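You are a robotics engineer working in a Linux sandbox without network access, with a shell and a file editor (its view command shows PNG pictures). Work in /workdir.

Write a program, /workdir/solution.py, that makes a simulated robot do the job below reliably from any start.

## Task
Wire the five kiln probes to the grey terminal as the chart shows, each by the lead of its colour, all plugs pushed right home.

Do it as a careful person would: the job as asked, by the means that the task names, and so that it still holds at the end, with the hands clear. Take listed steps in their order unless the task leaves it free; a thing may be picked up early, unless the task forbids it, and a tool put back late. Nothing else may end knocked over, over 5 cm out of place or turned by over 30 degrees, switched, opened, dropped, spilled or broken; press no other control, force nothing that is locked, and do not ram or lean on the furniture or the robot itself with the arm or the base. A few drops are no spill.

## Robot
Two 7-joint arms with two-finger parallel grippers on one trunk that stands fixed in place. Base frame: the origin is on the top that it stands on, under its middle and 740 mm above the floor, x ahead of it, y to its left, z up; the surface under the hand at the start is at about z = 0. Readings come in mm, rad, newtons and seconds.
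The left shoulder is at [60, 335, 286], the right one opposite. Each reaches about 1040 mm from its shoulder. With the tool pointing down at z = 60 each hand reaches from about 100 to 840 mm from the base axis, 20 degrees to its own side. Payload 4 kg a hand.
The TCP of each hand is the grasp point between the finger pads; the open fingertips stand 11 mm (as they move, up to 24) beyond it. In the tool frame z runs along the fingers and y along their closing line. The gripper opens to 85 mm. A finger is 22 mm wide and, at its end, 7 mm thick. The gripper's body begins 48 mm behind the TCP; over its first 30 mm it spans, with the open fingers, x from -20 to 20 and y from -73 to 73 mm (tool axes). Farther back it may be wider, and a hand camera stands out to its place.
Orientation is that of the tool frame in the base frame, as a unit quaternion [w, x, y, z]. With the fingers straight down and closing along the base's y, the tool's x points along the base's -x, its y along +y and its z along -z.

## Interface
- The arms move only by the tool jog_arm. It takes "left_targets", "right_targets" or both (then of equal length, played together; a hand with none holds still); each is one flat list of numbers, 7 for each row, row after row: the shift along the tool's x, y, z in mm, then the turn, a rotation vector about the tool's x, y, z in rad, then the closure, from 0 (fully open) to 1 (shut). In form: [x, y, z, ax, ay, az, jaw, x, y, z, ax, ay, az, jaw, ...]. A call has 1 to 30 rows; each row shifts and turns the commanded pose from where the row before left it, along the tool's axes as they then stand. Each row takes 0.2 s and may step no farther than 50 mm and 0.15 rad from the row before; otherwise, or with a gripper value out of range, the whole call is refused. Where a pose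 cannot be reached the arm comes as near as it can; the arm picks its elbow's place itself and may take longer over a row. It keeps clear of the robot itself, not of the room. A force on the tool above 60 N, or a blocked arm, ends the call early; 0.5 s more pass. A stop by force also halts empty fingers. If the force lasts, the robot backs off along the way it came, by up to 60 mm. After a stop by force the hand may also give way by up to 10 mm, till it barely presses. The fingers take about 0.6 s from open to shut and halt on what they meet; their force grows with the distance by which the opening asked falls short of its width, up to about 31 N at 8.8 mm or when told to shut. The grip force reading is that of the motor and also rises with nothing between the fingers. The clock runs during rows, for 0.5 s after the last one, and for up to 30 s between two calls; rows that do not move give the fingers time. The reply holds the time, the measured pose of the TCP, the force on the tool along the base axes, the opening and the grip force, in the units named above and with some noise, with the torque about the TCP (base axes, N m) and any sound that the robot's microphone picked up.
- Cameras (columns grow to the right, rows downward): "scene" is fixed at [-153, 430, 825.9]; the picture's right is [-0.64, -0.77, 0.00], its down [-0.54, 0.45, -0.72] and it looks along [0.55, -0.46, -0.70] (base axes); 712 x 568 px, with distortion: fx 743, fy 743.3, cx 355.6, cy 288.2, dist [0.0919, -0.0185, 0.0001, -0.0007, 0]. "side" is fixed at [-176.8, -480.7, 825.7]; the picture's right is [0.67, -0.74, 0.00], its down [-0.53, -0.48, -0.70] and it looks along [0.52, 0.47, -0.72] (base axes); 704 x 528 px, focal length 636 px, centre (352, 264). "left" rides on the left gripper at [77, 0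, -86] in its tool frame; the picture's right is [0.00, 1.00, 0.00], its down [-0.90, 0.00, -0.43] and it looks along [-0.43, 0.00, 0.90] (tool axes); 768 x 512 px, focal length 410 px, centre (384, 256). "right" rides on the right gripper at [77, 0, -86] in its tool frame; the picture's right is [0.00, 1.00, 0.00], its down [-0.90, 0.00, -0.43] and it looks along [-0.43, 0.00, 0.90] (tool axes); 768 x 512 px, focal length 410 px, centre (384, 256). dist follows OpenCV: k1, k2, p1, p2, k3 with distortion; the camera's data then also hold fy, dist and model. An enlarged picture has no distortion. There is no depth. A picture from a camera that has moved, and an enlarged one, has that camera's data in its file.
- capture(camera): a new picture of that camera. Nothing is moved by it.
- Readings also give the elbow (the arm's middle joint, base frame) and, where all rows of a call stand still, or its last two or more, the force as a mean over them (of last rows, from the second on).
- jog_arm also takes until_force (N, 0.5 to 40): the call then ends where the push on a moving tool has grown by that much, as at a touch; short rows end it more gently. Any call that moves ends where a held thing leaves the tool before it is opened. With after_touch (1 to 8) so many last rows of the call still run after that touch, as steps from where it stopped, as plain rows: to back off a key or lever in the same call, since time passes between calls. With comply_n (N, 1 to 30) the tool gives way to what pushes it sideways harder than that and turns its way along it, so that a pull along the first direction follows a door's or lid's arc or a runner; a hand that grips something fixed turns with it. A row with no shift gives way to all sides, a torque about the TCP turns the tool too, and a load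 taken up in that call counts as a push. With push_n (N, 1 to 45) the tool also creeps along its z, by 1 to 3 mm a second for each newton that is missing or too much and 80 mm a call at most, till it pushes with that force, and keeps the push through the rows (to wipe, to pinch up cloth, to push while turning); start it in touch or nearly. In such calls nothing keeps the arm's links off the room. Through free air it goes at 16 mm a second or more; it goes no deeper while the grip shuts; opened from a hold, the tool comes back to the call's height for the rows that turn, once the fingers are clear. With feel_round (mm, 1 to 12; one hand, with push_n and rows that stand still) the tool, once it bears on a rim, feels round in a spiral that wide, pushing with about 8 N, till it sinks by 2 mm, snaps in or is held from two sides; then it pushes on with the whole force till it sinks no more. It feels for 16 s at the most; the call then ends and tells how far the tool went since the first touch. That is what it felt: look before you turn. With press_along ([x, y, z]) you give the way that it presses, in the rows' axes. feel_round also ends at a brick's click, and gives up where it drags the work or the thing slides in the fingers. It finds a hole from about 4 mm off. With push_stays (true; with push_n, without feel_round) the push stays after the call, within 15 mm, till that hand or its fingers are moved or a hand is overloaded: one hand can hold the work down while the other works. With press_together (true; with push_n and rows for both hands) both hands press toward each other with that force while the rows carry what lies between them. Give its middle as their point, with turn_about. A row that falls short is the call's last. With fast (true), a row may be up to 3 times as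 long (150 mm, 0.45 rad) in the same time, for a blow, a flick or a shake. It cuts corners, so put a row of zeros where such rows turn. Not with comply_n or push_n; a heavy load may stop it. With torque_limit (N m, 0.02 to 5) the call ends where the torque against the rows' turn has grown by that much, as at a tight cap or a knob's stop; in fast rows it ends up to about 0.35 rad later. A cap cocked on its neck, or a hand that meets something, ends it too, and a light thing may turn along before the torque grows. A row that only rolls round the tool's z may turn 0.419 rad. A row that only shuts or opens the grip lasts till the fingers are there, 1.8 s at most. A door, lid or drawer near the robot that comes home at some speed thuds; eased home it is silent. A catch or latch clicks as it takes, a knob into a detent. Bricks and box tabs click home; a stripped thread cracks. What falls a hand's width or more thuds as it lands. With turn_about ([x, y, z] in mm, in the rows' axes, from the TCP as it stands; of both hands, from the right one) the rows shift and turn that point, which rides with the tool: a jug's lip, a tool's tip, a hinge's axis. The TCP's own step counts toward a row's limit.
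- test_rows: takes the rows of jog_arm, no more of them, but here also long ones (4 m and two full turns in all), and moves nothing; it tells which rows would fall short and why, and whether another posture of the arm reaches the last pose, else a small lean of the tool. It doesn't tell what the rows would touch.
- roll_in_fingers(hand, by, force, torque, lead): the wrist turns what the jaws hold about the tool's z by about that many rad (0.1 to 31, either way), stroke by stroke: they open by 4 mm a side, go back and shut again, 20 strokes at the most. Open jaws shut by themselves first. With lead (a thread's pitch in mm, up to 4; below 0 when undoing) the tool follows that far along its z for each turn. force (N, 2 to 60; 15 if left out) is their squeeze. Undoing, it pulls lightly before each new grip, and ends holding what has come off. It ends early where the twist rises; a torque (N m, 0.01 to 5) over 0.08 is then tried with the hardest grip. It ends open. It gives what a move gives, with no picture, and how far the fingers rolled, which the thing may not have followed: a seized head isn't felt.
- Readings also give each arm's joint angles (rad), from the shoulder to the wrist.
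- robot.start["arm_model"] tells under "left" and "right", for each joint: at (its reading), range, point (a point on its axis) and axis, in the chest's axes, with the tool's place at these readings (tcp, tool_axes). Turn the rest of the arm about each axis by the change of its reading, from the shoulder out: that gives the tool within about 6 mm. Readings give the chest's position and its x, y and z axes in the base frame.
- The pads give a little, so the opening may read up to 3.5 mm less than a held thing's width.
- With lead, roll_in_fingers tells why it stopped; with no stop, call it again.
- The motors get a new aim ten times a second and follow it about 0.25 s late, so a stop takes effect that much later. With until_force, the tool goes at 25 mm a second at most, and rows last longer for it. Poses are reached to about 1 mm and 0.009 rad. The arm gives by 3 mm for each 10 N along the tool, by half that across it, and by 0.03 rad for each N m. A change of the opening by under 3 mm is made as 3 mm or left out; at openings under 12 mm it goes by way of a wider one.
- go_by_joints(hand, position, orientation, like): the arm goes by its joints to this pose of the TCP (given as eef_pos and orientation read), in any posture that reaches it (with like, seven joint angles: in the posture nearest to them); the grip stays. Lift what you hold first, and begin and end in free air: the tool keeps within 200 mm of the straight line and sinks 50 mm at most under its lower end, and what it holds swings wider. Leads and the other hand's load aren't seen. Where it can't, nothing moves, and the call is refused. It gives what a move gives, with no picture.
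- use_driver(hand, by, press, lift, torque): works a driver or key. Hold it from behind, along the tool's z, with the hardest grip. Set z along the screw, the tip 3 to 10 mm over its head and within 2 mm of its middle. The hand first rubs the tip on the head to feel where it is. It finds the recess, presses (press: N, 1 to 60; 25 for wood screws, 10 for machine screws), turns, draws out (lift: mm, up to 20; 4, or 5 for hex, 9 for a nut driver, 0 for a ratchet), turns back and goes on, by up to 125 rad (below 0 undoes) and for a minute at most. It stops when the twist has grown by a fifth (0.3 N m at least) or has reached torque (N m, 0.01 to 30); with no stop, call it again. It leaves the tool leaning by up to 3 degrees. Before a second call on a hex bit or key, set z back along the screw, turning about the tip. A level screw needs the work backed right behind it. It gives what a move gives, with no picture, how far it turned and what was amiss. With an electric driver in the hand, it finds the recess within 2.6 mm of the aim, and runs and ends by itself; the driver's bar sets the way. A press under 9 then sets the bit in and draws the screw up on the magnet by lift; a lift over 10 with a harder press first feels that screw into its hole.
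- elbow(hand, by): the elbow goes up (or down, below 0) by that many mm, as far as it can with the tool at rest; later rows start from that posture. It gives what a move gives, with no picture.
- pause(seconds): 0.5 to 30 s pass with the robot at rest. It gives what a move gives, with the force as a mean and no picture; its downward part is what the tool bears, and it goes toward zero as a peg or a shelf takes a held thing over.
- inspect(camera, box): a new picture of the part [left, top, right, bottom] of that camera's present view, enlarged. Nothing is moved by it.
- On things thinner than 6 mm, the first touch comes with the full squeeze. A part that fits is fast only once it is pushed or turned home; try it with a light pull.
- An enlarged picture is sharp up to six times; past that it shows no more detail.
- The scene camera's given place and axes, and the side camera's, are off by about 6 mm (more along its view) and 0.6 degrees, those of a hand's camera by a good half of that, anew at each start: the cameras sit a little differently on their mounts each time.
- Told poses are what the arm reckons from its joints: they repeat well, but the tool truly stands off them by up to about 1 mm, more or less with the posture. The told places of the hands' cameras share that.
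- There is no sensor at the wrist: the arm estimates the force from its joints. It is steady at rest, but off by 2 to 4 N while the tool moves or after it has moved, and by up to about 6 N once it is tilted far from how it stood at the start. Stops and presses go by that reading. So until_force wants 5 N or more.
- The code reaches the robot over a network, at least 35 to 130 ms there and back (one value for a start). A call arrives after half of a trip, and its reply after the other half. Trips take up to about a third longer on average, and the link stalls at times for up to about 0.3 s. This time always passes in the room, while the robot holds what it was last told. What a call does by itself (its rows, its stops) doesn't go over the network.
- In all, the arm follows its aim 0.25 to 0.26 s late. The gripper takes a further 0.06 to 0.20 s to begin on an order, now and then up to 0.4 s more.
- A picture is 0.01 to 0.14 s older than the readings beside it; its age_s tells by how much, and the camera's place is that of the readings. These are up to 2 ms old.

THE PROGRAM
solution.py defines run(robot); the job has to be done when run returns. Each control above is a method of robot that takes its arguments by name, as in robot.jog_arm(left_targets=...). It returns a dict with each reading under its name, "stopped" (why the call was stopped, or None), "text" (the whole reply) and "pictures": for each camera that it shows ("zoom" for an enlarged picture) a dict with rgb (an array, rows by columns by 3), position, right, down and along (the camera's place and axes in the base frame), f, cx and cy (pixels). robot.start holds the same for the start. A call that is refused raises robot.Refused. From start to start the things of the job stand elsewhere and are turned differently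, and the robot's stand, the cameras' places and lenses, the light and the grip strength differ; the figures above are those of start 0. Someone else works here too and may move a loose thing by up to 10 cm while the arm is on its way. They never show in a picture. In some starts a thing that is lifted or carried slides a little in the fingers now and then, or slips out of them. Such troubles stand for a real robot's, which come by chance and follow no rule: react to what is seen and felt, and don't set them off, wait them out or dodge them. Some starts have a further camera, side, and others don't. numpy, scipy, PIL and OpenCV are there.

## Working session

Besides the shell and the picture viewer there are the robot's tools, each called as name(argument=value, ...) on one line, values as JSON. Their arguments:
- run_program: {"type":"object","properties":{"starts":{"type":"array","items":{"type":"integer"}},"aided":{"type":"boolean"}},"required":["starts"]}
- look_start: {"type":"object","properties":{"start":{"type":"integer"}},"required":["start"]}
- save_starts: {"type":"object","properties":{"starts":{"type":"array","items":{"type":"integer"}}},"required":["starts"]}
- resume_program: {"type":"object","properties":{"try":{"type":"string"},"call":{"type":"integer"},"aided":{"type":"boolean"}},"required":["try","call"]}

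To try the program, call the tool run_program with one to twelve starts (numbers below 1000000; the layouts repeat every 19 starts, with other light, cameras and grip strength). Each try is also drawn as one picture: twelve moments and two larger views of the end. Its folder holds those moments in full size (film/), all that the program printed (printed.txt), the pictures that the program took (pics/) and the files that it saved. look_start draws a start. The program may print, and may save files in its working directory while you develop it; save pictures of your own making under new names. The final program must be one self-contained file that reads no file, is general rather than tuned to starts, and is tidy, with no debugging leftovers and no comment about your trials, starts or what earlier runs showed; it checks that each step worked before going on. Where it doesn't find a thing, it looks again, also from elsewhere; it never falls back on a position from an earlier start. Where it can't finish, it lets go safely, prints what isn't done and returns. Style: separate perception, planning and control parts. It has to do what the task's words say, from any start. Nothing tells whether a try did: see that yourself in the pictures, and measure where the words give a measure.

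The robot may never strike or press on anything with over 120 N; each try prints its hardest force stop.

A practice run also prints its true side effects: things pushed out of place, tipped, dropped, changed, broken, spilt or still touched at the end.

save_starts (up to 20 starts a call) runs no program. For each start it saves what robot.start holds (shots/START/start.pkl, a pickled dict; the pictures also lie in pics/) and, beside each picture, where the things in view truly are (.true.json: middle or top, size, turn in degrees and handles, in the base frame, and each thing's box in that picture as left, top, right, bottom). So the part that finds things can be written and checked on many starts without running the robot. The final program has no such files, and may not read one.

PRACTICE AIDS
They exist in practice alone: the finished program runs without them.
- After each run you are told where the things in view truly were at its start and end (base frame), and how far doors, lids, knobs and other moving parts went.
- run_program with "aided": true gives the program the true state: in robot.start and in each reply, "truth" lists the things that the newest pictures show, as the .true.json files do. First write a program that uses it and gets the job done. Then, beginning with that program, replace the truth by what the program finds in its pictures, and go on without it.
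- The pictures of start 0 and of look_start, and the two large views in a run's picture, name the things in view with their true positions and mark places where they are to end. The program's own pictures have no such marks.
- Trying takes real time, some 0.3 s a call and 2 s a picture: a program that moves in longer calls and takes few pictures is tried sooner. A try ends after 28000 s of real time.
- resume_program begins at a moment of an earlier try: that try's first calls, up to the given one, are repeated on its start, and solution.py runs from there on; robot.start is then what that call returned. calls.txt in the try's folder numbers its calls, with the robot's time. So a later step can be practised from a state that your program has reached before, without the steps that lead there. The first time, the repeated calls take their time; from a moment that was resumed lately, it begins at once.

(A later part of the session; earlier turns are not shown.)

```bash
cd /workdir && cat src/f_held.py src/g_plan.py
```

```text
# ---------------------------------------------------------------------------
# Perception: the plug in the hand
# ---------------------------------------------------------------------------

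@dataclass
class Hold:
    """How a plug sits in the pads: its shoulder ahead of and below the TCP, and its pin's rise."""
    ahead: float
    below: float
    rise: float = 0.0
    support: float = 0.0


def held_points(holds, points):
    """The tool-frame places of points given along, beside and above a held plug's shoulder."""
    forward, upward = np.moveaxis(place(points[:, ::2], holds[..., :2] * (1, -1), holds[..., 2]), -1, 0)
    return np.stack([-forward, np.broadcast_to(points[:, 1], forward.shape), -upward], axis=-1)


def plug_outline():
    """Pieces of the edges that a held plug shows to the camera behind it."""
    def arc(along, radius, first, last, count=9):
        turns = np.radians(np.linspace(first, last, count))
        return np.stack([along + 0 * turns, radius * np.sin(turns), radius * np.cos(turns)], axis=-1)

    tip = PIN_LENGTH - PIN_RADIUS
    turns = np.radians(np.linspace(-80, 80, 11))
    nose = np.stack([0.7 * np.cos(turns), np.sin(turns), 0.7 * np.cos(turns)], axis=-1) * PIN_RADIUS + (tip, 0, 0)
    rear, neck = -BARREL_LENGTH, -BARREL_LENGTH - SLEEVE_LENGTH
    lines = [nose, arc(0, BARREL_RADIUS, -60, 60, 13), arc(rear, BARREL_RADIUS, -135, 135, 19)]
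    for side in SIDES.values():
        lines.append(np.linspace((9, side * PIN_RADIUS, 0), (tip, side * PIN_RADIUS, 0), 5))
        lines.append(np.linspace((rear - 4, side * 3.6, 0), (neck, side * 3.0, 0), 4))
    return line_pieces(*lines)


def find_hold(view, expected):
    """Fits the plug's outline to an enlarged picture of the pads."""
    starts, ends = plug_outline()
    usual = np.array([expected.ahead, expected.below, expected.rise])

    def rating(edges, holds):
        strain = (((holds - usual) / (8, 2.2, 0.3)) ** 2).sum(axis=-1)
        return edges.support(held_points(holds, starts), held_points(holds, ends)) - 0.05 * np.sqrt(strain + 0.1)

    rough, sharp = Edges(view, 3.0), Edges(view, 1.5)
    trials = usual + grid(np.arange(-14, 12.1, 0.5), np.arange(-5, 5.1, 1.0), np.radians(np.arange(-15, 30.1, 1.5)))
    seeds = ranked(partial(rating, rough), trials)[:40:8]
    best, support = max((climb(partial(rating, sharp), seed, [0.4, 0.4, 0.01]) for seed in seeds),
                        key=lambda result: result[1])
    return Hold(*best, support)


# ---------------------------------------------------------------------------
# Planning
# ---------------------------------------------------------------------------

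@dataclass(frozen=True)
class Grip:
    """A way to take a plug that lies on the table."""
    name: str
    along: float        # where on the plug the pads go
    depth: float        # how far beyond the TCP the plug's axis then is
    gap: float          # the opening on the way down
    widths: tuple       # between which openings the plug is truly held
    turns: tuple        # the tool's yaw against the plug's, in degrees
    skews: tuple        # by how many degrees that yaw may be off
    pitches: tuple      # the tool's lean, in degrees
    asides: tuple       # how far the pads may stand off the plug's axis
    slide: float        # how far to draw the plug along itself, out from under cables
    free: tuple         # the stretch of the plug that no cable may lie on
    cost: float


BY_BARREL = Grip("barrel", -20, 19.5, 24, (12.5, 16.5), (0, 180), (0, 10, -10), (0,), (0,), -35, (-34, -5), 0.0)
BY_ENDS = Grip("ends", -15, 23.0, 42, (26, 32.5), (90, -90), (0,), (0, -20, -40), (0, -5, 5), 0, (-46, 16), 0.2)
BY_NECK = Grip("neck", -44, 19.5, 18, (0.5, 9), (0, 180), (0, 15, -15), (0,), (0,), -70, (-58, -31), 0.6)
BY_PIN = Grip("pin", 16, 19.5, 18, (2, 8), (0, 180), (0, 15, -15), (0,), (0,), 70, (2, 30), 0.7)
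BY_CABLE = Grip("cable", -15, 15.0, 18, (0.5, 7), (0,), (0,), (0,), (0,), 0, (-29, -1), 3.5)
PLUG_GRIPS = (BY_BARREL, BY_ENDS, BY_NECK, BY_PIN)
USUAL_HOLD = Hold(-BY_BARREL.along, BY_BARREL.depth)

TRAVEL_HEIGHT = 130.0
STANDOFF = 15.0
NEAR_FACE = 125.0


@dataclass
class Step:
    """One plug taken by one hand: into a socket, or with none, to a better place on the table."""
    hand: str
    plug: Plug
    grip: Grip
    turn: float
    pitch: float
    aside: float
    socket: Socket = None
    risk: float = 0.0
    cost: float = 0.0

    @property
    def key(self):
        return self.plug.colour, self.grip.name, self.hand

    def pose(self, slide=0.0):
        yaw = wrist_yaw(SIDES[self.hand], self.plug.yaw + self.turn)
        spot = at_height(self.plug.at(self.grip.along + slide, self.aside), BARREL_RADIUS)
        return np.array([*(spot - self.grip.depth * tool_axes(yaw, self.pitch)[:, 2]), yaw, self.pitch])


def lifted(pose, height=TRAVEL_HEIGHT):
    return np.array([pose[0], pose[1], max(pose[2], height), *pose[3:]])


def backed_off(pose, length):
    """The pose with the tool drawn back along its fingers."""
    return np.array([*(pose[:3] - length * tool_axes(*pose[3:])[:, 2]), *pose[3:]])


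def socket_pose(mouth, hold, gap):
    """The pose in which a held plug points at a socket, its pin's tip that far from it."""
    pitch = -np.sign(hold.rise) * max(abs(hold.rise) - np.radians(2), 0.0)
    tip = held_points(np.array([hold.ahead, hold.below, hold.rise]), np.array([[PIN_LENGTH, 0.0, 0.0]]))[0]
    return np.array([*(at_height(mouth, SOCKET_HEIGHT) - gap * FORWARD - tool_axes(0.0, pitch) @ tip), 0.0, pitch])


def wrist_offset(side, pose):
    return pose[:3] - WRIST_LENGTH * tool_axes(*pose[3:])[:, 2] - np.multiply(SHOULDER, (1, side, 1))


def in_reach(side, pose, margin=0.0):
    stretch = np.linalg.norm(wrist_offset(side, pose))
    twist = abs(side * pose[3] - WRIST_MIDDLE)
    return WRIST_REACH[0] + margin < stretch < WRIST_REACH[1] - margin and twist < WRIST_SWING


def route(side, start, goal):
    """Poses from start to goal, raised where the wrist would come too near to the shoulder."""
    poses = np.linspace(start, goal, 9)[1:]
    rises = np.zeros(len(poses))
    for k, pose in enumerate(poses[:-1]):
        offset = wrist_offset(side, pose)
        needed = np.sqrt(max((WRIST_REACH[0] + 5) ** 2 - offset[:2] @ offset[:2], 0.0))
        rises[k] = max(needed - max(offset[2], 0.0), 0.0)
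    poses[:, 2] += rises
    return list(poses) if rises.any() else [np.array(goal, float)]


@lru_cache(maxsize=None)
def gripper_points(gap):
    """Points all through the fingers, the gripper's body and its camera, in the tool's frame."""
    tip, pad = tip_length(gap), gap / 2
    depths = (-100, -80, -65, -20, -15, tip - 6, tip)
    widths = (38, 22, 20, 19, 12, 11, 11)
    spans = (67, 67, 67, pad + 29, pad + 13, pad + 12.5, pad + PAD_THICKNESS)
    points = [at_height(rectangle(50, 105, -25, 25, 8), -60)]
    for z in np.arange(tip, depths[0], -6.0):
        width, span = np.interp(z, depths, widths), np.interp(z, depths, spans)
        points.append(at_height(rectangle(-width, width, -span, span, 8), z))
    return np.vstack(points)


def hits_row(row, pose, gap):
    """Whether the hand, come down to this pose, would meet a case or a plug in one."""
    x, y, z = (gripper_points(gap) @ tool_axes(*pose[3:]).T + pose[:3]).T
    hit = (x > row.face - 3) & (y > row.ends[0]) & (y < row.ends[1]) & (z < CASE_HEIGHT + 4)
    for socket in row.filled():
        hit |= (x > row.face - 55) & (np.abs(y - socket.xy[1]) < 12) & (z < SOCKET_HEIGHT + 12)
    return hit.any()


def grip_risk(step, plugs, row):
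    """A cost for what lies on the plug or where the fingers go; infinite if the grip can't be made."""
    plug, grip, pose = step.plug, step.grip, step.pose()
    if not in_reach(SIDES[step.hand], pose) or hits_row(row, pose, grip.gap):
        return np.inf
    pad = rectangle(-PAD_HALF_WIDTH, PAD_HALF_WIDTH, grip.widths[1] / 2 + 2, grip.gap / 2 + PAD_THICKNESS, 2.0)
    zone = place(np.vstack([pad, -pad]), plug.at(grip.along, step.aside), pose[3])
    risk = 4.0 * ramp(plug.cover(*grip.free), 0.3, 0.6)
    for other in plugs:
        if 14 < distance(other.middle, plug.middle) < 150:
            spine, radii = other.spine()
            room = (distance(zone[:, None], spine) - radii).min(axis=0)
            tall = radii > PIN_RADIUS if grip is BY_ENDS else radii > 0
            risk += 3.0 * ramp(room[tall].min(), 3, 0)
    if grip is not BY_ENDS:
        hanging = any(distance(socket.xy, plug.middle) < 150 for socket in row.filled())
        risk += (5.0 if hanging else 1.5) * plug.table.read(plug.table.clutter, zone).mean()
    return risk


def slack(colour, spots, row):
    """How much cable a lead has to spare if its loose plug lies at these spots."""
    spans = [distance(spots, socket.xy - (BARREL_LENGTH + SLEEVE_LENGTH, 0)) for socket in row.filled(colour)]
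    return CABLE_LENGTH - sum(spans)


def can_slide(step, row):
    pose, plug = step.pose(step.grip.slide), step.plug
    return (in_reach(SIDES[step.hand], pose) and not hits_row(row, pose, step.grip.widths[1])
            and (step.grip.slide <= 0 or slack(plug.colour, plug.at(step.grip.slide), row) > 0))


def stands_before(plug, socket):
    """Whether a cable hanging from that socket would be in the way of taking this plug."""
    return socket.xy[0] - plug.middle[0] < NEAR_FACE and abs(socket.xy[1] - plug.middle[1]) < 80


def socket_cost(step, socket, plugs, row):
    """A cost for taking the plug to that socket: curls in its cable, dragging, and plugs hemmed in."""
    side, plug = SIDES[step.hand], step.plug
    if not in_reach(side, socket_pose(socket.xy, USUAL_HOLD, -PIN_LENGTH)):
        return np.inf
    partner = next(other for other in row.sockets if other.colour == plug.colour and other is not socket)
    outer = np.sign(socket.xy[1] - partner.xy[1])
    cost = 0.8 * (side != outer) + 4.0 * max(abs(step.pose()[3]) / np.pi - 0.75, 0.0)
    for other in plugs:
        if other is plug:
            continue
        cost += 3.5 * any(stands_before(other, empty) for empty in row.empty(plug.colour))
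        if other.colour == plug.colour:
            span = distance(other.middle, socket.xy)
            cost += 4.0 * (np.sign(plug.xy[1] - other.xy[1]) != outer)
            cost += 0.003 * max(span - CABLE_LENGTH, 0.0) + 0.008 * max(0.75 * CABLE_LENGTH - span, 0.0)
    return cost


def ways_to_take(plug, grips, plugs, row, setbacks):
    """Every way in which a hand could take the plug with one of these grips; askew only where it must."""
    for hand, grip in product(SIDES, grips):
        for turn, pitch, aside in product(np.radians(grip.turns), np.radians(grip.pitches), grip.asides):
            for skew in np.radians(grip.skews):
                step = Step(hand, plug, grip, turn + skew, pitch, aside)
                step.risk = grip_risk(step, plugs, row)
                step.cost = step.risk + 1.5 * setbacks[step.key] + 2.0 * abs(skew)
                if step.cost < np.inf:
                    yield step
                    break


def moving_cost(step, row):
    """A cost for taking the plug that way only to lay it elsewhere."""
    _, y, _, yaw, pitch = step.pose()
    cost = 1.6 + step.grip.cost + 0.5 * abs(pitch) + 0.02 * abs(step.aside) + 0.15 * abs(yaw)
    cost += 0.001 * max(-SIDES[step.hand] * y, 0.0)
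    return cost + 2.0 * (step.grip in (BY_NECK, BY_PIN) and not can_slide(step, row))


def delay(colour, row):
    """A cost for turning to a lead while another one is half done: two curled leads may get tangled."""
    return 8.0 * (bool(row.half_done()) and colour not in row.half_done())


def in_the_way(plug, plugs, row):
    """Whether the plug hinders finishing a lead that is half done."""
    due = row.half_done()
    return (any(stands_before(plug, socket) for socket in row.empty() if socket.colour in due)
            or any(distance(plug.middle, other.middle) < 45 for other in plugs if other.colour in due))


def plug_steps(plugs, row, setbacks):
    """All that could be done with the plugs. Those near the cases and those of a lead half done go first."""
    steps = []
    for plug in plugs:
        room = row.face - plug.middle[0]
        urgency = 0.003 * room - 2.0 * (room < NEAR_FACE) - 1.8 * bool(row.filled(plug.colour))
        ways = list(ways_to_take(plug, PLUG_GRIPS, plugs, row, setbacks))
        ready = False
        for step, socket in product(ways, row.empty(plug.colour)):
            if step.grip is BY_BARREL and abs(step.turn) < np.pi / 2:
                cost = step.cost + socket_cost(step, socket, plugs, row)
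                ready |= step.cost < 1.2 and cost < np.inf and abs(step.pose()[3]) < np.pi
                steps.append(replace(step, socket=socket, cost=cost + urgency + delay(plug.colour, row)))
        needless = 5.0 * (ready and room > NEAR_FACE) + 1.0 * ready + 0.7 * setbacks[plug.colour]
        needless += delay(plug.colour, row) * (not in_the_way(plug, plugs, row))
        steps += [replace(step, cost=step.cost + moving_cost(step, row) + urgency + needless) for step in ways]
    return [step for step in steps if step.cost < np.inf]


def cable_steps(tables, plugs, row, setbacks):
    """Ways to take an unfinished lead by its cable, best near a loose end, so as to draw that into the open."""
    steps = []
    for colour in {socket.colour for socket in row.empty()}:
        ends = [plug.middle for plug in plugs if plug.colour == colour]
        fixed = [socket.xy for socket in row.filled(colour)]
        for piece in (piece for table in tables for piece in table.stretches(colour)):
            if all(distance(piece.middle, xy) > 120 for xy in fixed):
                if len(ends + fixed) == 2:
                    remote = min(distance(piece.middle, xy) for xy in ends)
                else:
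                    remote = CABLE_LENGTH - max((distance(piece.middle, xy) for xy in ends + fixed), default=0.0)
                steps += [replace(step, cost=step.cost + moving_cost(step, row) + 0.01 * remote + delay(colour, row))
                          for step in ways_to_take(piece, [BY_CABLE], plugs, row, setbacks)]
    return steps


def into_the_open(side, pose, end, row):
    """Where a hand in this pose should go to draw what lies at end toward the open part of the table."""
    way = np.array([max(row.face - 220, 190), np.clip(end[1], -130, 130)]) - end
    length = np.linalg.norm(way) + 1e-6
    goals = (pose + (*way * part * np.clip(length, 90, 180) / length, 0, 0, 0) + (0, -side * inward, 0, 0, 0)
             for part, inward in product((1.0, 0.7, 0.4), (0, 80, 160)))
    return next((goal for goal in goals if 120 < goal[0] < max(row.face - 60, pose[0]) and in_reach(side, goal)), pose)


def own_socket(plug, others, row):
    """The socket that a plug is best taken to: of two, the one on its side of the lead's other plug."""
    sockets = sorted(row.empty(plug.colour), key=lambda socket: socket.xy[1])
    middle = np.mean([thing.xy[1] for thing in [other for other in others if other.colour == plug.colour] or sockets])
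    return sockets[-1] if plug.xy[1] > middle else sockets[0]


def place_merit(plug, start, tables, others, row, poses):
    """How well each pose suits for laying down a plug whose shoulder is now at start."""
    spots = poses[:, :2]
    zone = place(rectangle(-55, 35, -24, 24, 3.0), spots, poses[:, 2])
    cost = 6 * np.max([table.read(table.clutter, zone) for table in tables], axis=0).mean(axis=1)
    cost += 0.03 * np.maximum(zone[..., 0].max(axis=1) - 24 - (row.face - NEAR_FACE - 10), 0)
    cost += 0.004 * distance(spots, start) + 0.5 * np.abs(poses[:, 2] - plug.yaw)
    cost += 0.005 * np.abs((spots - start) @ heading(plug.yaw)) + 0.01 * np.maximum(np.abs(spots[:, 1]) - 430, 0)
    cost += 2.0 * (distance(spots, plug.xy) < 40) + 0.05 * np.maximum(25 - slack(plug.colour, spots, row), 0)
    for other in others:
        cost += 0.05 * np.maximum(70 - distance(spots, other.xy), 0)
    return -cost


def easily_taken(plug, hand):
    pose = Step(hand, plug, BY_BARREL, 0.0, 0.0, 0.0).pose()
    return SIDES[hand] * wrap(plug.yaw) > -0.1 and in_reach(SIDES[hand], pose, margin=35)


def free_places(step, tables, plugs, row):
    """Ways to lay the step's plug down for a hand that reaches its socket, the best first and no two alike."""
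    plug = step.plug
    others = [other for other in plugs if other.colour != plug.colour or distance(other.middle, plug.middle) > 30]
    home = socket_pose(own_socket(plug, others, row).xy, USUAL_HOLD, -PIN_LENGTH)
    takers = [hand for hand, side in SIDES.items() if in_reach(side, home, margin=15)]
    start = plug.at(step.grip.slide * can_slide(step, row))
    poses = grid(*[np.arange(-225, 226, 15.0)] * 2, np.radians(np.arange(-100, 101, 25))) + (*start, plug.yaw)
    poses = poses[(np.abs(poses[:, 1] - np.mean(row.ends)) < 520) & (poses[:, 0] > 130) & (poses[:, 0] < row.face - 80)]
    offered = []
    for pose in ranked(partial(place_merit, plug, start, tables, others, row), poses):
        if any(distance(pose[:2], other[:2]) < 50 and abs(pose[2] - other[2]) < 0.5 for other in offered):
            continue
        put = replace(step, plug=replace(plug, xy=pose[:2], yaw=pose[2]), pitch=0.0)
        if (any(easily_taken(put.plug, hand) for hand in takers) and in_reach(SIDES[step.hand], put.pose(), margin=5)
                and abs(put.pose()[3] - step.pose()[3]) < np.pi):
            offered.append(pose)
            yield put
```

```bash
cd /workdir && cat src/h_hand.py
```

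```text
# ---------------------------------------------------------------------------
# Control: hands
# ---------------------------------------------------------------------------

SLIPPED = "it slipped out of the fingers"


class Setback(Exception):
    """A step didn't work."""


class Hand:
    """An arm with its gripper and camera. A pose is (x, y, z, yaw, pitch) of the TCP."""

    def __init__(self, robot, name):
        self.robot, self.name, self.side = robot, name, SIDES[name]
        self.resting = np.array([420.0, self.side * 220.0, 330.0, 0.0, -0.17])
        self.parking = np.array([500.0, self.side * 460.0, 380.0, self.side * 1.0, 0.0])
        self.gap = FULL_OPENING
        self.read(robot.start)
        self.mount = Mount(robot.start["pictures"][name], self.tcp, self.axes)

    def read(self, reply):
        self.tcp = np.array(reply[f"{self.name}_eef_pos"], float)
        self.axes = axes_of(reply[f"{self.name}_orientation"])
        self.opening = reply[f"{self.name}_opening"]
        self.joints = reply[f"{self.name}_joint angles"]
        self.stopped = reply["stopped"]
        self.snapped = "heard: snap" in reply["text"]

    @property
    def pose(self):
        yaw = wrist_yaw(self.side, bearing(self.axes[:, 1]) - np.pi / 2)
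        return np.array([*self.tcp, yaw, np.arctan2(self.axes[:2, 2] @ heading(yaw), -self.axes[2, 2])])

    def is_at(self, pose):
        miss = self.pose - pose
        return np.linalg.norm(miss[:3]) < 8 and np.linalg.norm(miss[3:]) < 0.06

    def holds(self, grip):
        return self.gap == 0 and grip.widths[0] < self.opening < grip.widths[1]

    def row(self, shift=(0.0, 0.0, 0.0), turn=(0.0, 0.0, 0.0)):
        return [*map(float, shift), *map(float, turn), 1.0 - self.gap / FULL_OPENING]

    def rows_through(self, poses, stride=45.0, swing=0.135):
        """Rows that take the tool from where it is through the poses."""
        rows, last, axes = [], self.pose, self.axes
        lean = Rotation.from_matrix(axes.T @ tool_axes(*last[3:])).as_rotvec()
        if np.linalg.norm(lean) > 0.012:
            count = int(np.linalg.norm(lean) / swing) + 1
            rows, axes = [self.row(turn=lean / count)] * count, tool_axes(*last[3:])
        for goal in np.array(poses, float):
            change = goal - last
            count = int(max(np.linalg.norm(change[:3]) / stride, np.linalg.norm(change[3:]) / swing)) + 1
            for pose in np.linspace(last, goal, count + 1)[1:]:
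                turned = tool_axes(*pose[3:])
                rows.append(self.row(change[:3] @ axes / count, Rotation.from_matrix(axes.T @ turned).as_rotvec()))
                axes = turned
            last = goal
        return rows

    def can_follow(self, poses, other):
        """Whether the arm can go through the poses once the other one has made way, by the robot's own test."""
        away = other.rows_through([other.parking], stride=1000.0, swing=1.5)
        own = [self.row()] * len(away) + self.rows_through(poses, stride=1000.0, swing=1.5)
        return "fall short" not in self.robot.test_rows(**next(calls({self: own, other: away})))["text"]

    def move(self, *poses, stride=45.0, **options):
        """Goes through the poses. A stray cable that slips from the fingers only interrupts it."""
        goal = poses[-1]
        for _ in range(3):
            play({self: self.rows_through(poses, stride)}, **options)
            if "left the tool" not in (self.stopped or "") or self.opening < 0.5:
                break
            poses = [pose for pose in poses if distance(pose[:3], goal[:3]) <= distance(self.tcp, goal[:3])]
        if self.stopped:
            raise Setback(SLIPPED if "left the tool" in self.stopped else "the hand was held back")
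        if not self.is_at(goal):
            raise Setback("the arm didn't get there")

    def shift(self, vector):
        count = int(np.linalg.norm(vector) / 20) + 1
        play({self: [self.row(np.dot(vector, self.axes) / count)] * count})

    def press(self, vector, force):
        """Goes gently along the vector and tells whether it met that force on the way."""
        count = min(int(np.linalg.norm(vector) / 4) + 1, MOST_ROWS)
        play({self: [self.row(np.dot(vector, self.axes) / count)] * count}, until_force=force)
        return bool(self.stopped)

    def grip(self, gap):
        self.gap = gap
        play({self: [self.row()]})

    def rest(self):
        """Goes through free air to its resting pose, in a posture that leaves all joints room to turn."""
        orientation = np.roll(Rotation.from_matrix(tool_axes(*self.resting[3:])).as_quat(), 1)
        with suppress(self.robot.Refused):
            self.read(self.robot.go_by_joints(hand=self.name, position=self.resting[:3].tolist(),
                                              orientation=orientation.tolist(), like=list(EASY_JOINTS)))

    def is_wound_up(self):
        return distance(self.joints[:3], EASY_JOINTS[:3]) > 1.2

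    def view(self, picture):
        return View(picture, self.mount, self.opening)

    def look(self):
        return self.view(self.robot.capture(camera=self.name)["pictures"][self.name])

    def zoom(self, box):
        return self.view(self.robot.inspect(camera=self.name, box=box)["pictures"]["zoom"])

    def zoom_on(self, points):
        return self.zoom(self.mount.box_round((np.asarray(points) - self.tcp) @ self.axes))


def calls(rows):
    """The arguments of the calls that hold the rows of one hand, or of both together."""
    length = max(map(len, rows.values()))
    rows = {hand: own + [hand.row()] * (length - len(own)) for hand, own in rows.items()}
    for first in range(0, length, MOST_ROWS):
        yield {f"{hand.name}_targets": sum(own[first:first + MOST_ROWS], []) for hand, own in rows.items()}


def play(rows, **options):
    for targets in calls(rows):
        reply = next(iter(rows)).robot.jog_arm(**targets, **options)
        for hand in rows:
            hand.read(reply)
        if reply["stopped"] or "out of reach" in reply["text"]:
            break


def travel(goals):
    """Takes empty hands up and over to their goals, together if that works, else one by one."""
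    def rows(hand):
        top = lifted(hand.pose)
        rising = [top] if hand.tcp[2] < TRAVEL_HEIGHT - 5 else []
        return hand.rows_through(rising + route(hand.side, top, np.array(goals[hand], float)))

    play({hand: rows(hand) for hand in goals})
    for hand, goal in goals.items():
        if not hand.is_at(goal):
            play({hand: rows(hand)})
```

```bash
cd /workdir && cat src/i_job.py
```

```text
# ---------------------------------------------------------------------------
# Control: handling a plug
# ---------------------------------------------------------------------------

TOUCH, TAUT, RIM_FORCE, SEAT_FORCES, PROOF_FORCE = 6, 20, 15, (25, 30, 35), 18
RIM_SEARCH = ((0, 0), (0, 2.5), (0, -2.5), (2.5, 0), (-2.5, 0), (0, 5), (0, -5))
RELEASE_GAP = 28.0
CASE_CLEARANCE = 16.5
CLEAR_HEIGHT = 290.0


def guard(row):
    """Once a lead is plugged in it can go taut, and a move has to stop at that."""
    return {"until_force": TAUT} if row.filled() else {}


def pick_up(hand, step, row):
    """Takes the plug, draws it out from under what may lie on it and lifts it. Gives the hold by the barrel."""
    pose = step.pose()
    above = backed_off(pose, 18)
    hand.gap = step.grip.gap
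    hand.move(lifted(above, hand.tcp[2] - 10), above, stride=30)
    if hand.press(pose[:3] - hand.tcp, TOUCH) and step.grip is not BY_CABLE:
        hand.shift(-1.5 * hand.axes[:, 2])
    hand.grip(0)
    if not hand.holds(step.grip):
        hand.grip(step.grip.gap)
        raise Setback("the fingers missed it")
    hold = Hold((step.plug.xy - hand.tcp[:2]) @ heading(step.plug.yaw), hand.tcp[2] - BARREL_RADIUS)
    out = step.pose(step.grip.slide) if can_slide(step, row) else pose
    hand.move(lifted(out, out[2] + 12), lifted(out), stride=25, **guard(row))
    return hold


def carry(hand, grip, goal, row):
    hand.move(*route(hand.side, hand.pose, lifted(goal)), goal, stride=32, **guard(row))
    if not hand.holds(grip):
        raise Setback(SLIPPED)


def set_down(hand, height, gap):
    if hand.press((height - hand.tcp[2]) * UP, TOUCH):
        hand.shift(1.5 * UP)
    hand.grip(gap)


def lay_down(hand, step, row):
    """Lays the held plug where the step has it."""
    pose = step.pose()
    carry(hand, step.grip, lifted(pose, pose[2] + 20), row)
    set_down(hand, pose[2] + (3 if step.grip is BY_ENDS else 0.5), step.grip.gap)


def haul(hand, end, row):
    """Draws the held cable, whose loose end lies there, into the open as far as it comes freely, and lays it down."""
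    low = hand.pose
    low[2] = TIP_SHUT + 6
    start = hand.tcp
    if hand.press(into_the_open(hand.side, low, end, row)[:3] + 30 * UP - start, TOUCH):
        hand.shift(min(25 / (distance(start, hand.tcp) + 1e-6), 1.0) * (start - hand.tcp))
    set_down(hand, low[2], BY_CABLE.gap)


def line_up(hand, socket, expected):
    """Looks at the held plug and the socket before it. Gives the socket's mouth and the hold."""
    view = hand.zoom_on(grid((-STANDOFF - 82, 10), (-22, 22), (-6, 6)) + at_height(socket.xy, SOCKET_HEIGHT))
    hold = find_hold(view, expected)
    if hold.support < 0.3 or not (13 < hold.ahead < 28 and hold.below < TIP_SHUT - 0.5 and abs(hold.rise) < 0.16):
        raise Setback("it sits badly in the fingers")
    spots = socket_spots(view, socket.xy - 9, socket.xy + 9)
    return max(spots, key=lambda spot: spot[1])[0] if spots else socket.xy, hold


def enter(hand, mouth, hold):
    """Puts the pin's tip into the socket, feeling round it if it meets the rim."""
    for aside, higher in RIM_SEARCH:
        start = socket_pose(mouth, hold, 6) + (0, aside, higher, 0, 0)
        hand.move(start, stride=10)
        if not hand.press(16 * FORWARD, RIM_FORCE) or hand.tcp[0] - start[0] > 12:
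            return
        hand.shift(-6 * FORWARD)
    raise Setback("the pin found no way in")


def seat(hand, face, snapped=False):
    """Pushes the held plug in till it has snapped and goes no farther, and lets go.

    If it slides so far in the fingers that they may bear on the case, they take it again farther back.
    """
    for force in SEAT_FORCES:
        latched = snapped
        for push in (force, PROOF_FORCE):
            firm = hand.press((face + 12 - hand.tcp[0]) * FORWARD, push)
            snapped |= hand.snapped
            if not firm:
                hand.shift(-10 * FORWARD)
        if not hand.holds(BY_BARREL):
            raise Setback(SLIPPED)
        if latched or snapped and face - hand.tcp[0] > CASE_CLEARANCE:
            break
        hand.grip(BY_BARREL.gap)
        hand.shift(min(face - 23 - hand.tcp[0], -1.0) * FORWARD)
        hand.grip(0)
    if not snapped:
        raise Setback("it didn't snap home")
    hand.grip(RELEASE_GAP)


def plug_in(hand, socket, hold, row):
    carry(hand, BY_BARREL, socket_pose(socket.xy, hold, STANDOFF), row)
    mouth, hold = line_up(hand, socket, hold)
    enter(hand, mouth, hold)
    seat(hand, mouth[0])
    socket.filled = True


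def let_go(hand, row):
    """Sets down whatever the hand still holds, clear of the cases."""
    if hand.gap > 0:
        return
    if hand.opening > 0.5 and hand.tcp[2] > 45:
        if hand.tcp[2] < TRAVEL_HEIGHT - 20 and row.face - hand.tcp[0] < 65:
            hand.shift((row.face - 65 - hand.tcp[0]) * FORWARD)
        spot = hand.pose
        spot[2], spot[4] = BARREL_RADIUS + (BY_ENDS.depth + 3 if hand.opening > 20 else BY_BARREL.depth), 0.0
        if row.face - spot[0] < NEAR_FACE or not in_reach(hand.side, spot):
            spot = into_the_open(hand.side, spot, spot[:2], row)
        play({hand: hand.rows_through([lifted(spot, hand.tcp[2]), lifted(spot, 60)], stride=30)}, until_force=TAUT)
        set_down(hand, spot[2], hand.opening + 12)
    else:
        hand.grip(max(hand.opening + 12, BY_BARREL.gap))


def withdraw(hand, row):
    """Raises an empty hand till no lead can hang on it. If one does, the hand slackens it and turns out of it."""
    for yaw in np.radians((180, 90, 0, 180)):
        if not hand.press((CLEAR_HEIGHT - hand.tcp[2]) * UP, TAUT):
            return
        slack = np.array([row.face - 70, hand.tcp[1], TRAVEL_HEIGHT - 15, hand.pose[3], 0.0])
        play({hand: hand.rows_through([slack, (*slack[:3], hand.side * yaw, 0.0)])}, until_force=TAUT)


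# ---------------------------------------------------------------------------
# Control: the job
# ---------------------------------------------------------------------------

MOST_STEPS, MOST_CHECKS = 60, 4


class Job:
    def __init__(self, robot):
        self.robot = robot
        self.hands = {name: Hand(robot, name) for name in SIDES}
        self.row = None
        self.setbacks = Counter()
        self.close_looks = []

    def other(self, hand):
        return next(other for other in self.hands.values() if other is not hand)

    def stand(self, x, y, spread, z, pitch):
        """Holds the open hands side by side over the table."""
        travel({hand: (x, y + hand.side * spread, z, 0.0, np.radians(pitch)) for hand in self.hands.values()})
        if any(hand.gap < FULL_OPENING for hand in self.hands.values()):
            for hand in self.hands.values():
                hand.gap = FULL_OPENING
            play({hand: [hand.row()] for hand in self.hands.values()})
        return self.hands.values()

    def send(self, hand, pose):
        """Takes one hand to a pose and the other out of its way."""
        travel({self.other(hand): self.other(hand).parking, hand: pose})
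        return hand.is_at(pose)

    def prepare(self):
        """Takes the working posture and finds out where the hand cameras truly sit."""
        for hand in self.hands.values():
            first = hand.view(self.robot.start["pictures"][hand.name])
            hand.rest()
            hand.mount.error = mount_error([first, hand.look()])

    def locate_terminal(self):
        for x, spread, z, pitch in ((290, 120, 290, 22), (350, 220, 300, 28), (280, 250, 330, 12)):
            for hand in self.stand(x, 0, spread, z, pitch):
                terminal = find_terminal(hand.look())
                if terminal is not None:
                    return terminal
        raise Setback("the terminal wasn't found")

    def read_sockets(self, terminal, spread):
        sockets = []
        for hand in self.stand(max(terminal[0] - 150, 280), terminal[1], spread, 275, 25):
            for stretch in ((-40, spread - 40), (spread - 90, spread + 210)):
                low, high = sorted(terminal[1] + hand.side * np.array(stretch))
                view = hand.zoom_on(grid([terminal[0]], (low, high), (20, 100)))
                sockets += find_sockets(view, terminal, low, high)
        return sockets

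    def read_wiring(self, terminal, aside, pitch):
        hand = self.hands["left" if terminal[1] + aside > 0 else "right"]
        self.send(hand, (terminal[0] - 70, terminal[1] + aside, 400, 0.0, np.radians(pitch)))
        view = hand.look()
        bars = find_bars(view, terminal[0])
        return read_chart(hand.zoom(box_round_bars(view, bars)), terminal[0]) if bars else None

    def study(self):
        """Finds all sockets and, from the chart, the colour of the lead for each."""
        terminal = self.locate_terminal()
        sockets = []
        for spread, aside, pitch in ((210, 0, 37), (280, -120, 43), (160, 120, 32), (240, -60, 48)):
            fresh = self.read_sockets(terminal, spread)
            sockets = [socket for k, socket in enumerate(fresh + sockets)
                       if all(distance(socket.xy, other.xy) > 20 for other in (fresh + sockets)[:k])]
            chart = self.read_wiring(terminal, aside, pitch)
            named = chart and match_labels(chart, sockets)
            if named:
                self.row = Row(named)
                return
        raise Setback("the chart and the sockets' labels couldn't be matched")

    def rest(self):
        for hand in sorted(self.hands.values(), key=lambda hand: abs(hand.tcp[1])):
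            hand.rest()

    def map_table(self, back, spread, z, pitch):
        """Maps the table from both hands, whose arms are first unwound if they need it."""
        viewpoint = self.row.face - back, 0, spread, z, pitch
        if any(hand.is_wound_up() for hand in self.stand(*viewpoint)):
            self.rest()
            self.stand(*viewpoint)
        return [TableMap(hand.look(), (30, -700), (self.row.face, 700), 1.0, self.row.hides)
                for hand in self.hands.values()]

    def feasible(self, step, put=None):
        """Whether the arm can take the step's plug to its socket, or lay it down as put has it."""
        hand, pose = self.hands[step.hand], step.pose()
        path = [*route(hand.side, hand.pose, lifted(pose)), pose, lifted(pose)]
        if step.socket:
            before, home = (socket_pose(step.socket.xy, USUAL_HOLD, gap) for gap in (STANDOFF, -PIN_LENGTH))
            path += [*route(hand.side, lifted(pose), lifted(before)), before, home]
        elif put:
            path += [*route(hand.side, lifted(pose), lifted(put.pose())), put.pose()]
        return hand.can_follow(path, self.other(hand))

    def best(self, steps):
        return next(filter(self.feasible, sorted(steps, key=lambda step: step.cost)[:40]), None)

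    def choose(self):
        """The best next step, with the maps and plugs behind it. Missing plugs are sought from other places."""
        tables = []
        for viewpoint in ((40, 200, 380, -22), (30, 290, 290, -35), (60, 110, 330, -12)):
            tables += self.map_table(*viewpoint)
            plugs = loose_plugs(tables, self.close_looks, self.row)
            steps = plug_steps(plugs, self.row, self.setbacks)
            if len(plugs) == len(self.row.empty()) or any(step.cost < 3 for step in steps):
                break
        step = self.best(step for step in steps if step.cost < 5)
        if not step:
            steps = [step for step in steps if step.cost >= 5]
            step = self.best(steps + cable_steps(tables[:2], plugs, self.row, self.setbacks))
        return step, tables, plugs

    def look_closely(self, hand, step):
        """The step, set right by a picture from just over its plug, or None if that asks for another step."""
        pose, aim = step.pose(), step.plug
        if not self.send(hand, backed_off(pose, (TRAVEL_HEIGHT - pose[2]) / np.cos(pose[4]))):
            raise Setback("the arm didn't get there")
        table = TableMap(hand.look(), aim.middle - 100, aim.middle + 100, 0.5, self.row.hides)
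        self.close_looks.append(table)
        others = [plug for plug in table.plugs if plug.score > 0.5]
        for plug in table.stretches(aim.colour) if step.grip is BY_CABLE else table.plugs:
            turned = abs(wrap(plug.yaw - aim.yaw))
            if plug.colour == aim.colour and distance(plug.middle, aim.middle) < 30 and turned < 0.7:
                seen = replace(step, plug=plug)
                risk = grip_risk(seen, others, self.row)
                if abs(seen.pose()[3] - pose[3]) < 0.8 and risk < step.risk + len(self.close_looks) + 0.5:
                    return seen
        return None

    def insert(self, hand, step):
        colour = step.plug.colour
        plug_in(hand, step.socket, pick_up(hand, step, self.row), self.row)
        self.setbacks = Counter({key: count for key, count in self.setbacks.items() if colour not in key})

    def move_aside(self, hand, step, tables, plugs):
        places = islice(free_places(step, tables, plugs, self.row), 15)
        put = next((put for put in places if self.feasible(step, put)), None)
        if not put:
            raise Setback("there is no free place within reach")
        self.setbacks[step.plug.colour] += 1
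        pick_up(hand, step, self.row)
        lay_down(hand, put, self.row)

    def draw_out(self, hand, step, plugs):
        """Hauls on a cable. A plug that wasn't seen is taken to lie by the cases."""
        spot = step.plug.middle
        ends = [plug.middle for plug in plugs if plug.colour == step.plug.colour]
        if len(ends) < len(self.row.empty(step.plug.colour)):
            ends = [np.array([self.row.face - 40, spot[1]])]
        self.setbacks[step.key] += 0.3
        pick_up(hand, step, self.row)
        haul(hand, min(ends, key=lambda end: distance(end, spot)), self.row)

    def make(self, step, tables, plugs):
        hand = self.hands[step.hand]
        try:
            seen = self.look_closely(hand, step)
            if not seen:
                self.setbacks[step.key] += 0.3
                return
            self.close_looks = []
            if step.socket:
                self.insert(hand, seen)
            elif step.grip is BY_CABLE:
                self.draw_out(hand, seen, plugs)
            else:
                self.move_aside(hand, seen, tables, plugs)
        except (Setback, self.robot.Refused) as setback:
            print(f"The {step.plug.colour} plug needs another try: {setback}.")
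            self.setbacks[step.key] += 1
            let_go(hand, self.row)
        if len(self.row.filled()) > 1:
            withdraw(hand, self.row)

    def check(self):
        """Looks down on the sockets. Notes plugs that are out, presses in those that stand proud."""
        middle, face = np.mean(self.row.ends), self.row.face
        gaps = {}
        for ahead, spread in ((20, 190), (55, 120), (0, 250)):
            if len(gaps) == len(self.row.filled()):
                break
            for hand in self.stand(face + ahead, middle, spread, 300, -20):
                sockets = [socket for socket in self.row.filled() if hand.side * (socket.xy[1] - middle) >= 0]
                ends = barrel_ends(hand.look(), sockets, face)
                usual = np.median(list(ends.values())) if len(ends) > 2 else BARREL_LENGTH
                gaps = {socket: end - usual for socket, end in ends.items()} | gaps
        for socket in self.row.filled():
            socket.filled = socket in gaps
        proud = [socket for socket, gap in gaps.items() if gap > 2.5]
        for socket in proud:
            self.press_in(socket, gaps[socket])
        return not proud and not self.row.empty()

    def press_in(self, socket, gap):
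        hand = self.hands["left" if socket.xy[1] > 0 else "right"]
        pose = socket_pose(socket.xy, USUAL_HOLD, gap - PIN_LENGTH)
        try:
            self.send(hand, lifted(pose))
            hand.gap = RELEASE_GAP
            hand.move(lifted(pose), lifted(pose, pose[2] + 18), stride=20)
            hand.press(pose[:3] - hand.tcp, TOUCH)
            hand.grip(0)
            if hand.holds(BY_BARREL):
                seat(hand, socket.xy[0], snapped=True)
        except Setback as setback:
            print(f"The {socket.colour} plug couldn't be pressed in: {setback}.")
        hand.grip(RELEASE_GAP)
        withdraw(hand, self.row)

    def wire(self):
        self.rest()
        checks = 0
        for _ in range(MOST_STEPS):
            step, tables, plugs = self.choose() if self.row.empty() else (None, [], [])
            if step:
                self.make(step, tables, plugs)
                continue
            if self.check():
                return
            checks += 1
            self.close_looks = []
            if checks == MOST_CHECKS:
                break
        missing = [f"the {socket.colour} lead isn't in at the {'terminal' if socket.on_terminal else 'probe'}"
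                   for socket in self.row.empty()]
        raise Setback(", ".join(missing) or "a plug still seems to stand proud")

    def stand_clear(self):
        with suppress(self.robot.Refused):
            for hand in self.hands.values():
                let_go(hand, self.row)
            self.stand(400, 0, 220, 350, -10)


def run(robot):
    job = Job(robot)
    try:
        job.prepare()
        job.study()
        job.wire()
        print("All five probes are wired.")
    except (Setback, robot.Refused) as trouble:
        print(f"Not done: {trouble}.")
    job.stand_clear()
```

```bash
cd /workdir && cat src/c_sockets.py src/d_chart.py devhooks.py
```

```text
# ---------------------------------------------------------------------------
# Perception: sockets and their labels
# ---------------------------------------------------------------------------

@dataclass(eq=False)
class Socket:
    """A socket in a face that looks at the robot. The chart gives it a colour."""
    xy: np.ndarray
    label: np.ndarray
    on_terminal: bool
    colour: str = ""
    filled: bool = False


def socket_contrast(view, places):
    """How much darker a socket-sized spot on an upright face is than all round it."""
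    blur = max(0.5, 0.5 * view.focal / distance(view.origin, places.reshape(-1, 3).mean(axis=0)))
    shade = np.log(cv2.GaussianBlur(view.rgb.mean(axis=2), (0, 0), blur) + 12)
    turns = np.linspace(0, 2 * np.pi, 8, endpoint=False)
    circle = np.stack([0 * turns, np.cos(turns), np.sin(turns)], axis=-1)
    inside = np.mean([lookup(shade, view.project(places + 2.0 * step)) for step in circle], axis=0)
    outside = np.min([lookup(shade, view.project(places + 6.0 * step)) for step in circle], axis=0)
    return np.where(view.frames(places, margin=12 * blur), outside - inside, 0.0)


def socket_level(low, high, cell):
    return at_height(mesh(low, high, cell), SOCKET_HEIGHT)


def find_terminal(view):
    """The middle one of five evenly spaced sockets in a row, or None."""
    places = socket_level((260, -450), (620, 450), 1.0)
    contrast = socket_contrast(view, places)
    nearby = ndimage.maximum_filter(contrast, size=(7, 5))
    weakest = np.min([np.roll(nearby, int(k * SOCKET_PITCH), axis=1) for k in range(-2, 3)], axis=0)
    score = np.minimum(contrast, weakest) + 0.1 * contrast
    best = np.unravel_index(np.argmax(score), score.shape)
    return places[best][:2] if score[best] > 0.45 else None


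def socket_spots(view, low, high):
    """The centre and the contrast of each socket-like spot in a stretch of the faces."""
    places = socket_level(low, high, 0.5)
    contrast = socket_contrast(view, places)
    spots = []
    for peak in np.argwhere((contrast > 0.25) & (contrast == ndimage.maximum_filter(contrast, size=81))):
        best = contrast[tuple(peak)]
        core = (contrast > 0.7 * best) & (distance(places, places[tuple(peak)]) < 5)
        spots.append((places[core][:, :2].mean(axis=0), float(best)))
    return spots


def find_sockets(view, terminal, low, high):
    """The labelled sockets in a stretch of the row that the terminal stands in."""
    sockets = []
    for xy, contrast in socket_spots(view, (terminal[0] - 12, low), (terminal[0] + 12, high)):
        on_terminal = abs(xy[1] - terminal[1]) < 2.5 * SOCKET_PITCH
        height, aside = np.moveaxis(mesh((-31.5, -22.5), (-8.0, 22.5), 0.25), -1, 0)
        patch = np.stack([xy[0] + 0 * aside, xy[1] - aside, SOCKET_HEIGHT - height], axis=-1)
        if contrast > 0.5 and view.shows(patch).all():
            label = lettering(view.sample(patch).mean(axis=-1), dark=on_terminal)
            if label is not None:
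                sockets.append(Socket(xy, label, on_terminal))
    return sockets


def lettering(patch, dark):
    """The writing on a plain patch, cut to its outline and scaled to one size, or None."""
    ink = cv2.GaussianBlur(-patch if dark else patch, (0, 0), 1.0)
    middle = ink[:, ink.shape[1] // 5:-ink.shape[1] // 5]
    ground, full = np.percentile(middle, (30, 97))
    parts, _ = ndimage.label(ink > (ground + full) / 2)
    letters = [k + 1 for k, (rows, columns) in enumerate(ndimage.find_objects(parts))
               if 0.35 < (rows.stop - rows.start) / len(ink) < 0.97
               and 0.2 < (rows.stop + rows.start) / 2 / len(ink) < 0.8
               and columns.stop - columns.start > 0.12 * len(ink)]
    if not letters or full - ground < 20:
        return None
    mask = np.isin(parts, letters)
    box = ndimage.find_objects(mask.astype(int))[0]
    shape = cv2.GaussianBlur(cv2.resize(mask[box].astype(np.float32), (48, 32), interpolation=cv2.INTER_AREA),
                             (0, 0), 1.2)
    shape -= shape.mean()
    return shape.ravel() / (np.linalg.norm(shape) + 1e-6)


class Row:
    """The terminal and the probes, which stand side by side."""

    def __init__(self, sockets):
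        self.sockets = sockets
        self.face = float(np.median([socket.xy[0] for socket in sockets]))
        self.ends = (min(socket.xy[1] for socket in sockets) - 45, max(socket.xy[1] for socket in sockets) + 45)

    def filled(self, colour=None):
        return [socket for socket in self.sockets if socket.filled and colour in (None, socket.colour)]

    def empty(self, colour=None):
        return [socket for socket in self.sockets if not socket.filled and colour in (None, socket.colour)]

    def half_done(self):
        """The colours of the leads that are in at one end only."""
        return [colour for colour in COLOURS if self.filled(colour) and self.empty(colour)]

    def hides(self, view, points):
        """Whether the cases or the plugs in them hide these points of the table."""
        level = view.through(points, SOCKET_HEIGHT)
        hidden = (view.through(points, 0.0)[..., 0] > self.face - 4) | (level[..., 0] > self.face - 4)
        for socket in self.filled():
            hidden |= (level[..., 0] > self.face - 50) & (np.abs(level[..., 1] - socket.xy[1]) < 16)
        return hidden


# ---------------------------------------------------------------------------
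# Perception: the chart
# ---------------------------------------------------------------------------

# Where a line's two labels stand: along its coloured bar, and in lines from it.
PROBE_CELL = ((-0.285, -0.60), (-0.012, 0.18))
TERMINAL_CELL = ((1.025, -0.60), (1.18, 0.18))


def chart_tint(view):
    bright = view.rgb[view.rgb.mean(axis=2) >= np.percentile(view.rgb.mean(axis=2), 75)]
    return view.rgb / np.median(bright, axis=0)


def find_bars(view, face):
    """The two ends, left one first, of each coloured bar that shows above the cases."""
    shares = colour_shares(chart_tint(view))
    skyline = view.project([face, view.origin[1], CASE_HEIGHT])[1]
    bars = {}
    for colour, share in zip(TINTS, np.moveaxis(shares, -1, 0)):
        parts, count = ndimage.label(cv2.blur(share, (7, 1)) > 0.3)
        longest = 0.06 * view.rgb.shape[1]
        for k, (rows, columns) in enumerate(ndimage.find_objects(parts)):
            if columns.stop - columns.start > longest and rows.start > skyline:
                row, column = np.nonzero(parts == k + 1)
                line = np.polyfit(column, row, 1)
                if np.std(row - np.polyval(line, column)) < 0.02 * np.ptp(column):
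                    longest = np.ptp(column)
                    bars[colour] = np.array([(c, np.polyval(line, c)) for c in (column.max(), column.min())])
    return bars


def box_round_bars(view, bars):
    """The part of the picture that holds the bars and their labels."""
    ends = np.vstack(list(bars.values()))
    margin = np.ptp(ends[:, 0]) * np.array([0.45, 0.35])
    corners = np.clip([ends.min(axis=0) - margin, ends.max(axis=0) + margin], 0, view.rgb.shape[1::-1])
    return [int(v) for v in corners.ravel()]


def read_chart(view, face):
    """For each lead colour the probe's label and the terminal's label, or None."""
    bars = find_bars(view, face)
    if len(bars) < len(TINTS):
        return None
    order = sorted(bars, key=lambda colour: -bars[colour][:, 1].mean())
    gaps = -np.diff([bars[colour][:, 1].mean() for colour in order])
    lines = dict(zip(order, np.cumsum([0, *np.round(gaps / np.median(gaps))])))
    ends = np.array([(end, lines[colour]) for colour in order for end in (0, 1)], float)
    pixels = np.vstack([bars[colour] for colour in order])
    warp = cv2.findHomography(ends, pixels)[0]
    if warp is None or max(lines.values()) >= len(COLOURS):
        return None

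    def to_picture(points):
        return cv2.perspectiveTransform(points.reshape(1, -1, 2), warp).reshape(points.shape)

    def patch(line, low, high):
        points = np.stack(np.meshgrid(np.arange(low[0], high[0], 0.0015), np.linspace(low[1], high[1], 90)), axis=-1)
        return lookup(shade, to_picture(points + (0, line)))

    if distance(to_picture(ends), pixels).max() > 0.2 * np.median(gaps):
        return None
    shade = view.rgb.mean(axis=2)
    free = set(range(int(max(lines.values())) + 1 - len(COLOURS), len(COLOURS))) - set(lines.values())
    lines["black"] = min(free, key=lambda line: patch(line, (0.1, -0.05), (0.9, 0.05)).mean())
    chart = {colour: (lettering(patch(line, *PROBE_CELL), dark=False),
                      lettering(patch(line, *TERMINAL_CELL), dark=True)) for colour, line in lines.items()}
    return None if any(label is None for pair in chart.values() for label in pair) else chart


def match_labels(chart, sockets):
    """The sockets that the chart names, each with its lead's colour, or None if a label is in doubt."""
    named = []
    for column, on_terminal in enumerate((False, True)):
        group = [socket for socket in sockets if socket.on_terminal == on_terminal]
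        if len(group) < len(COLOURS):
            return None
        likeness = np.array([[chart[colour][column] @ socket.label for socket in group] for colour in COLOURS])
        lines, picks = optimize.linear_sum_assignment(likeness, maximize=True)
        if likeness[lines, picks].min() < 0.6 or (likeness.argmax(axis=1) != picks).any():
            return None
        named += [replace(group[pick], colour=colour) for colour, pick in zip(COLOURS, picks)]
    return named




# ======================= development hooks =======================
import time as _time, pickle as _pickle, builtins as _b
_log = open("log.txt", "w")
_T0 = _time.time()
_state = {"t": 0.0, "n": 0, "truth": None}
def log(*a):
    _log.write(f"[{_state['t']:6.1f} {_time.time()-_T0:5.0f}] " + " ".join(np.array2string(x, precision=2, suppress_small=True, max_line_width=200) if isinstance(x, np.ndarray) else str(x) for x in a) + "\n"); _log.flush()
class Spy:
    def __init__(s, robot):
        s._r = robot; s.start = robot.start; s.Refused = robot.Refused; s.calls = 0; s.hands = {}
    def __getattr__(s, name):
        f = getattr(s._r, name)
        def g(**kw):
            try: r = f(**kw)
            except s.Refused as e:
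                log("REFUSED", name, e); raise
            s.calls += 1
            if r.get("time_s") is not None: _state["t"] = r["time_s"]
            if r.get("truth") is not None: _state["truth"] = r["truth"]
            if name in ("capture", "inspect"):
                _state["n"] += 1
                p = list(r["pictures"].values())[0]
                h = s.hands.get(kw["camera"])
                d = {k: v for k, v in p.items() if k != "rgb"}
                d["png"] = cv2.imencode(".png", p["rgb"][..., ::-1])[1].tobytes()
                _pickle.dump({"pic": d, "hand": kw["camera"], "truth": r.get("truth"), "mount": h and vars(h.mount), "opening": h and h.opening}, open(f"p{_state['n']:03d}.pkl", "wb"))
                log(f"#{s.calls} PIC p{_state['n']:03d}", name, kw)
            elif name == "test_rows":
                if "fall short" in r["text"] or not _state.setdefault("tr", []):
                    _state.setdefault("tr", []).append(1)
                if "fall short" in r["text"] or _state["tr"] == [1] and not _state["tr"].append(1): log(f"#{s.calls} test_rows", r["text"][:200].replace("\n", " "))
            else:
                hs = [h for h in ("left", "right") if h + "_targets" in kw or kw.get("hand") == h]
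                o = {k: v for k, v in kw.items() if not k.endswith("_targets") and name == "jog_arm"}
                extra = [l for l in r["text"].split("\n") if "heard" in l or "felt" in l or "short" in l]
                for h in hs:
                    ax = axes_of(r[h + "_orientation"]); yaw = bearing(ax[:, 1]) - np.pi / 2
                    log(f"#{s.calls}  ", name[:3], h[0], len(kw.get(h + "_targets", [])) // 7, o or "", r[h + "_eef_pos"], "yaw %.1f pitch %.1f" % (np.degrees(wrap(yaw)), np.degrees(np.arctan2(ax[:2, 2] @ heading(yaw), -ax[2, 2]))), "F", r[h + "_force"], "op", r[h + "_opening"], r[h + "_grasp_force"], "q", np.array(r[h + "_joint angles"]), (r["stopped"] or "")[:60].replace("the force on the tool changed", "force"), [e for e in extra if h in e or "hand" not in e] or "")
            return r
        return g
_hand_init = Hand.__init__
def _init(self, robot, name):
    _hand_init(self, robot, name); robot.hands[name] = self
Hand.__init__ = _init
def _true_rel(hand, colour=None):
    T = [t for t in (_state["truth"] or []) if t["name"].endswith("plug") and (colour is None or t["name"].startswith(colour))]
    if not T: return ""
    t = min(T, key=lambda t: distance(hand.tcp, t["centre"]))
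    return f"TRUE {t['name']} {t['centre']} rel {(hand.axes.T @ (t['centre'] - hand.tcp)).round(1)} tilt {t['tilt']}"
_make = Job.make
def _m(self, step, tables, plugs):
    log("STEP", step.hand, step.plug.colour, step.grip.name, "at", step.plug.xy.round(), "yaw %.0f turn %.0f pitch %.0f aside %.0f" % (*np.degrees([step.plug.yaw, step.turn, step.pitch]), step.aside), "->", step.socket and step.socket.xy.round(), "cost %.2f risk %.2f p%03d" % (step.cost, step.risk, _state["n"]), "| seen", " ".join(f"{p.colour}({p.xy[0]:.0f},{p.xy[1]:.0f},{np.degrees(p.yaw):.0f};{p.score:.1f})" for p in plugs))
    _make(self, step, tables, plugs)
Job.make = _m
_lc = Job.look_closely
def _l(self, hand, step):
    s = _lc(self, hand, step)
    if s: log("CLOSE", s.plug.xy, "yaw %.0f score %.2f" % (np.degrees(s.plug.yaw), s.plug.score), _true_rel(hand, s.plug.colour))
    else: log("CLOSE none", f"p{_state['n']:03d}", " ".join(f"{p.colour}({p.xy[0]:.0f},{p.xy[1]:.0f},{np.degrees(p.yaw):.0f};{p.score:.1f})" for p in self.close_looks[-1].plugs))
    return s
Job.look_closely = _l
_fh = find_hold
def find_hold(view, expected):
    h = _fh(view, expected); log("HOLD %.1f %.1f %.1f sup %.2f prior %.1f %.1f p%03d" % (h.ahead, h.below, np.degrees(h.rise), h.support, expected.ahead, expected.below, _state["n"])); return h
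_lu = line_up
def line_up(hand, socket, e):
    m, h = _lu(hand, socket, e); log("MOUTH", m, "was", socket.xy, _true_rel(hand, socket.colour)); return m, h
_ld = lay_down
def lay_down(hand, step, row):
    p = step.plug; log("PLACE", p.xy, "yaw %.0f" % np.degrees(p.yaw)); return _ld(hand, step, row)
_be = barrel_ends
def barrel_ends(view, sockets, face):
    e = _be(view, sockets, face); log("CHECK", f"p{_state['n']:03d}", [(s.colour, float(e.get(s, -1))) for s in sockets]); return e
_ri = Row.__init__
def _r(self, sockets):
    _ri(self, sockets); log("ROW", self.face, [(s.colour, *s.xy.round(1).tolist()) for s in sockets])
Row.__init__ = _r
def print(*a): log("PRINT", *a); _b.print(*a)
_run = run
def run(robot):
    try: _run(Spy(robot))
    except Exception:
        import traceback; log(traceback.format_exc()); raise
```

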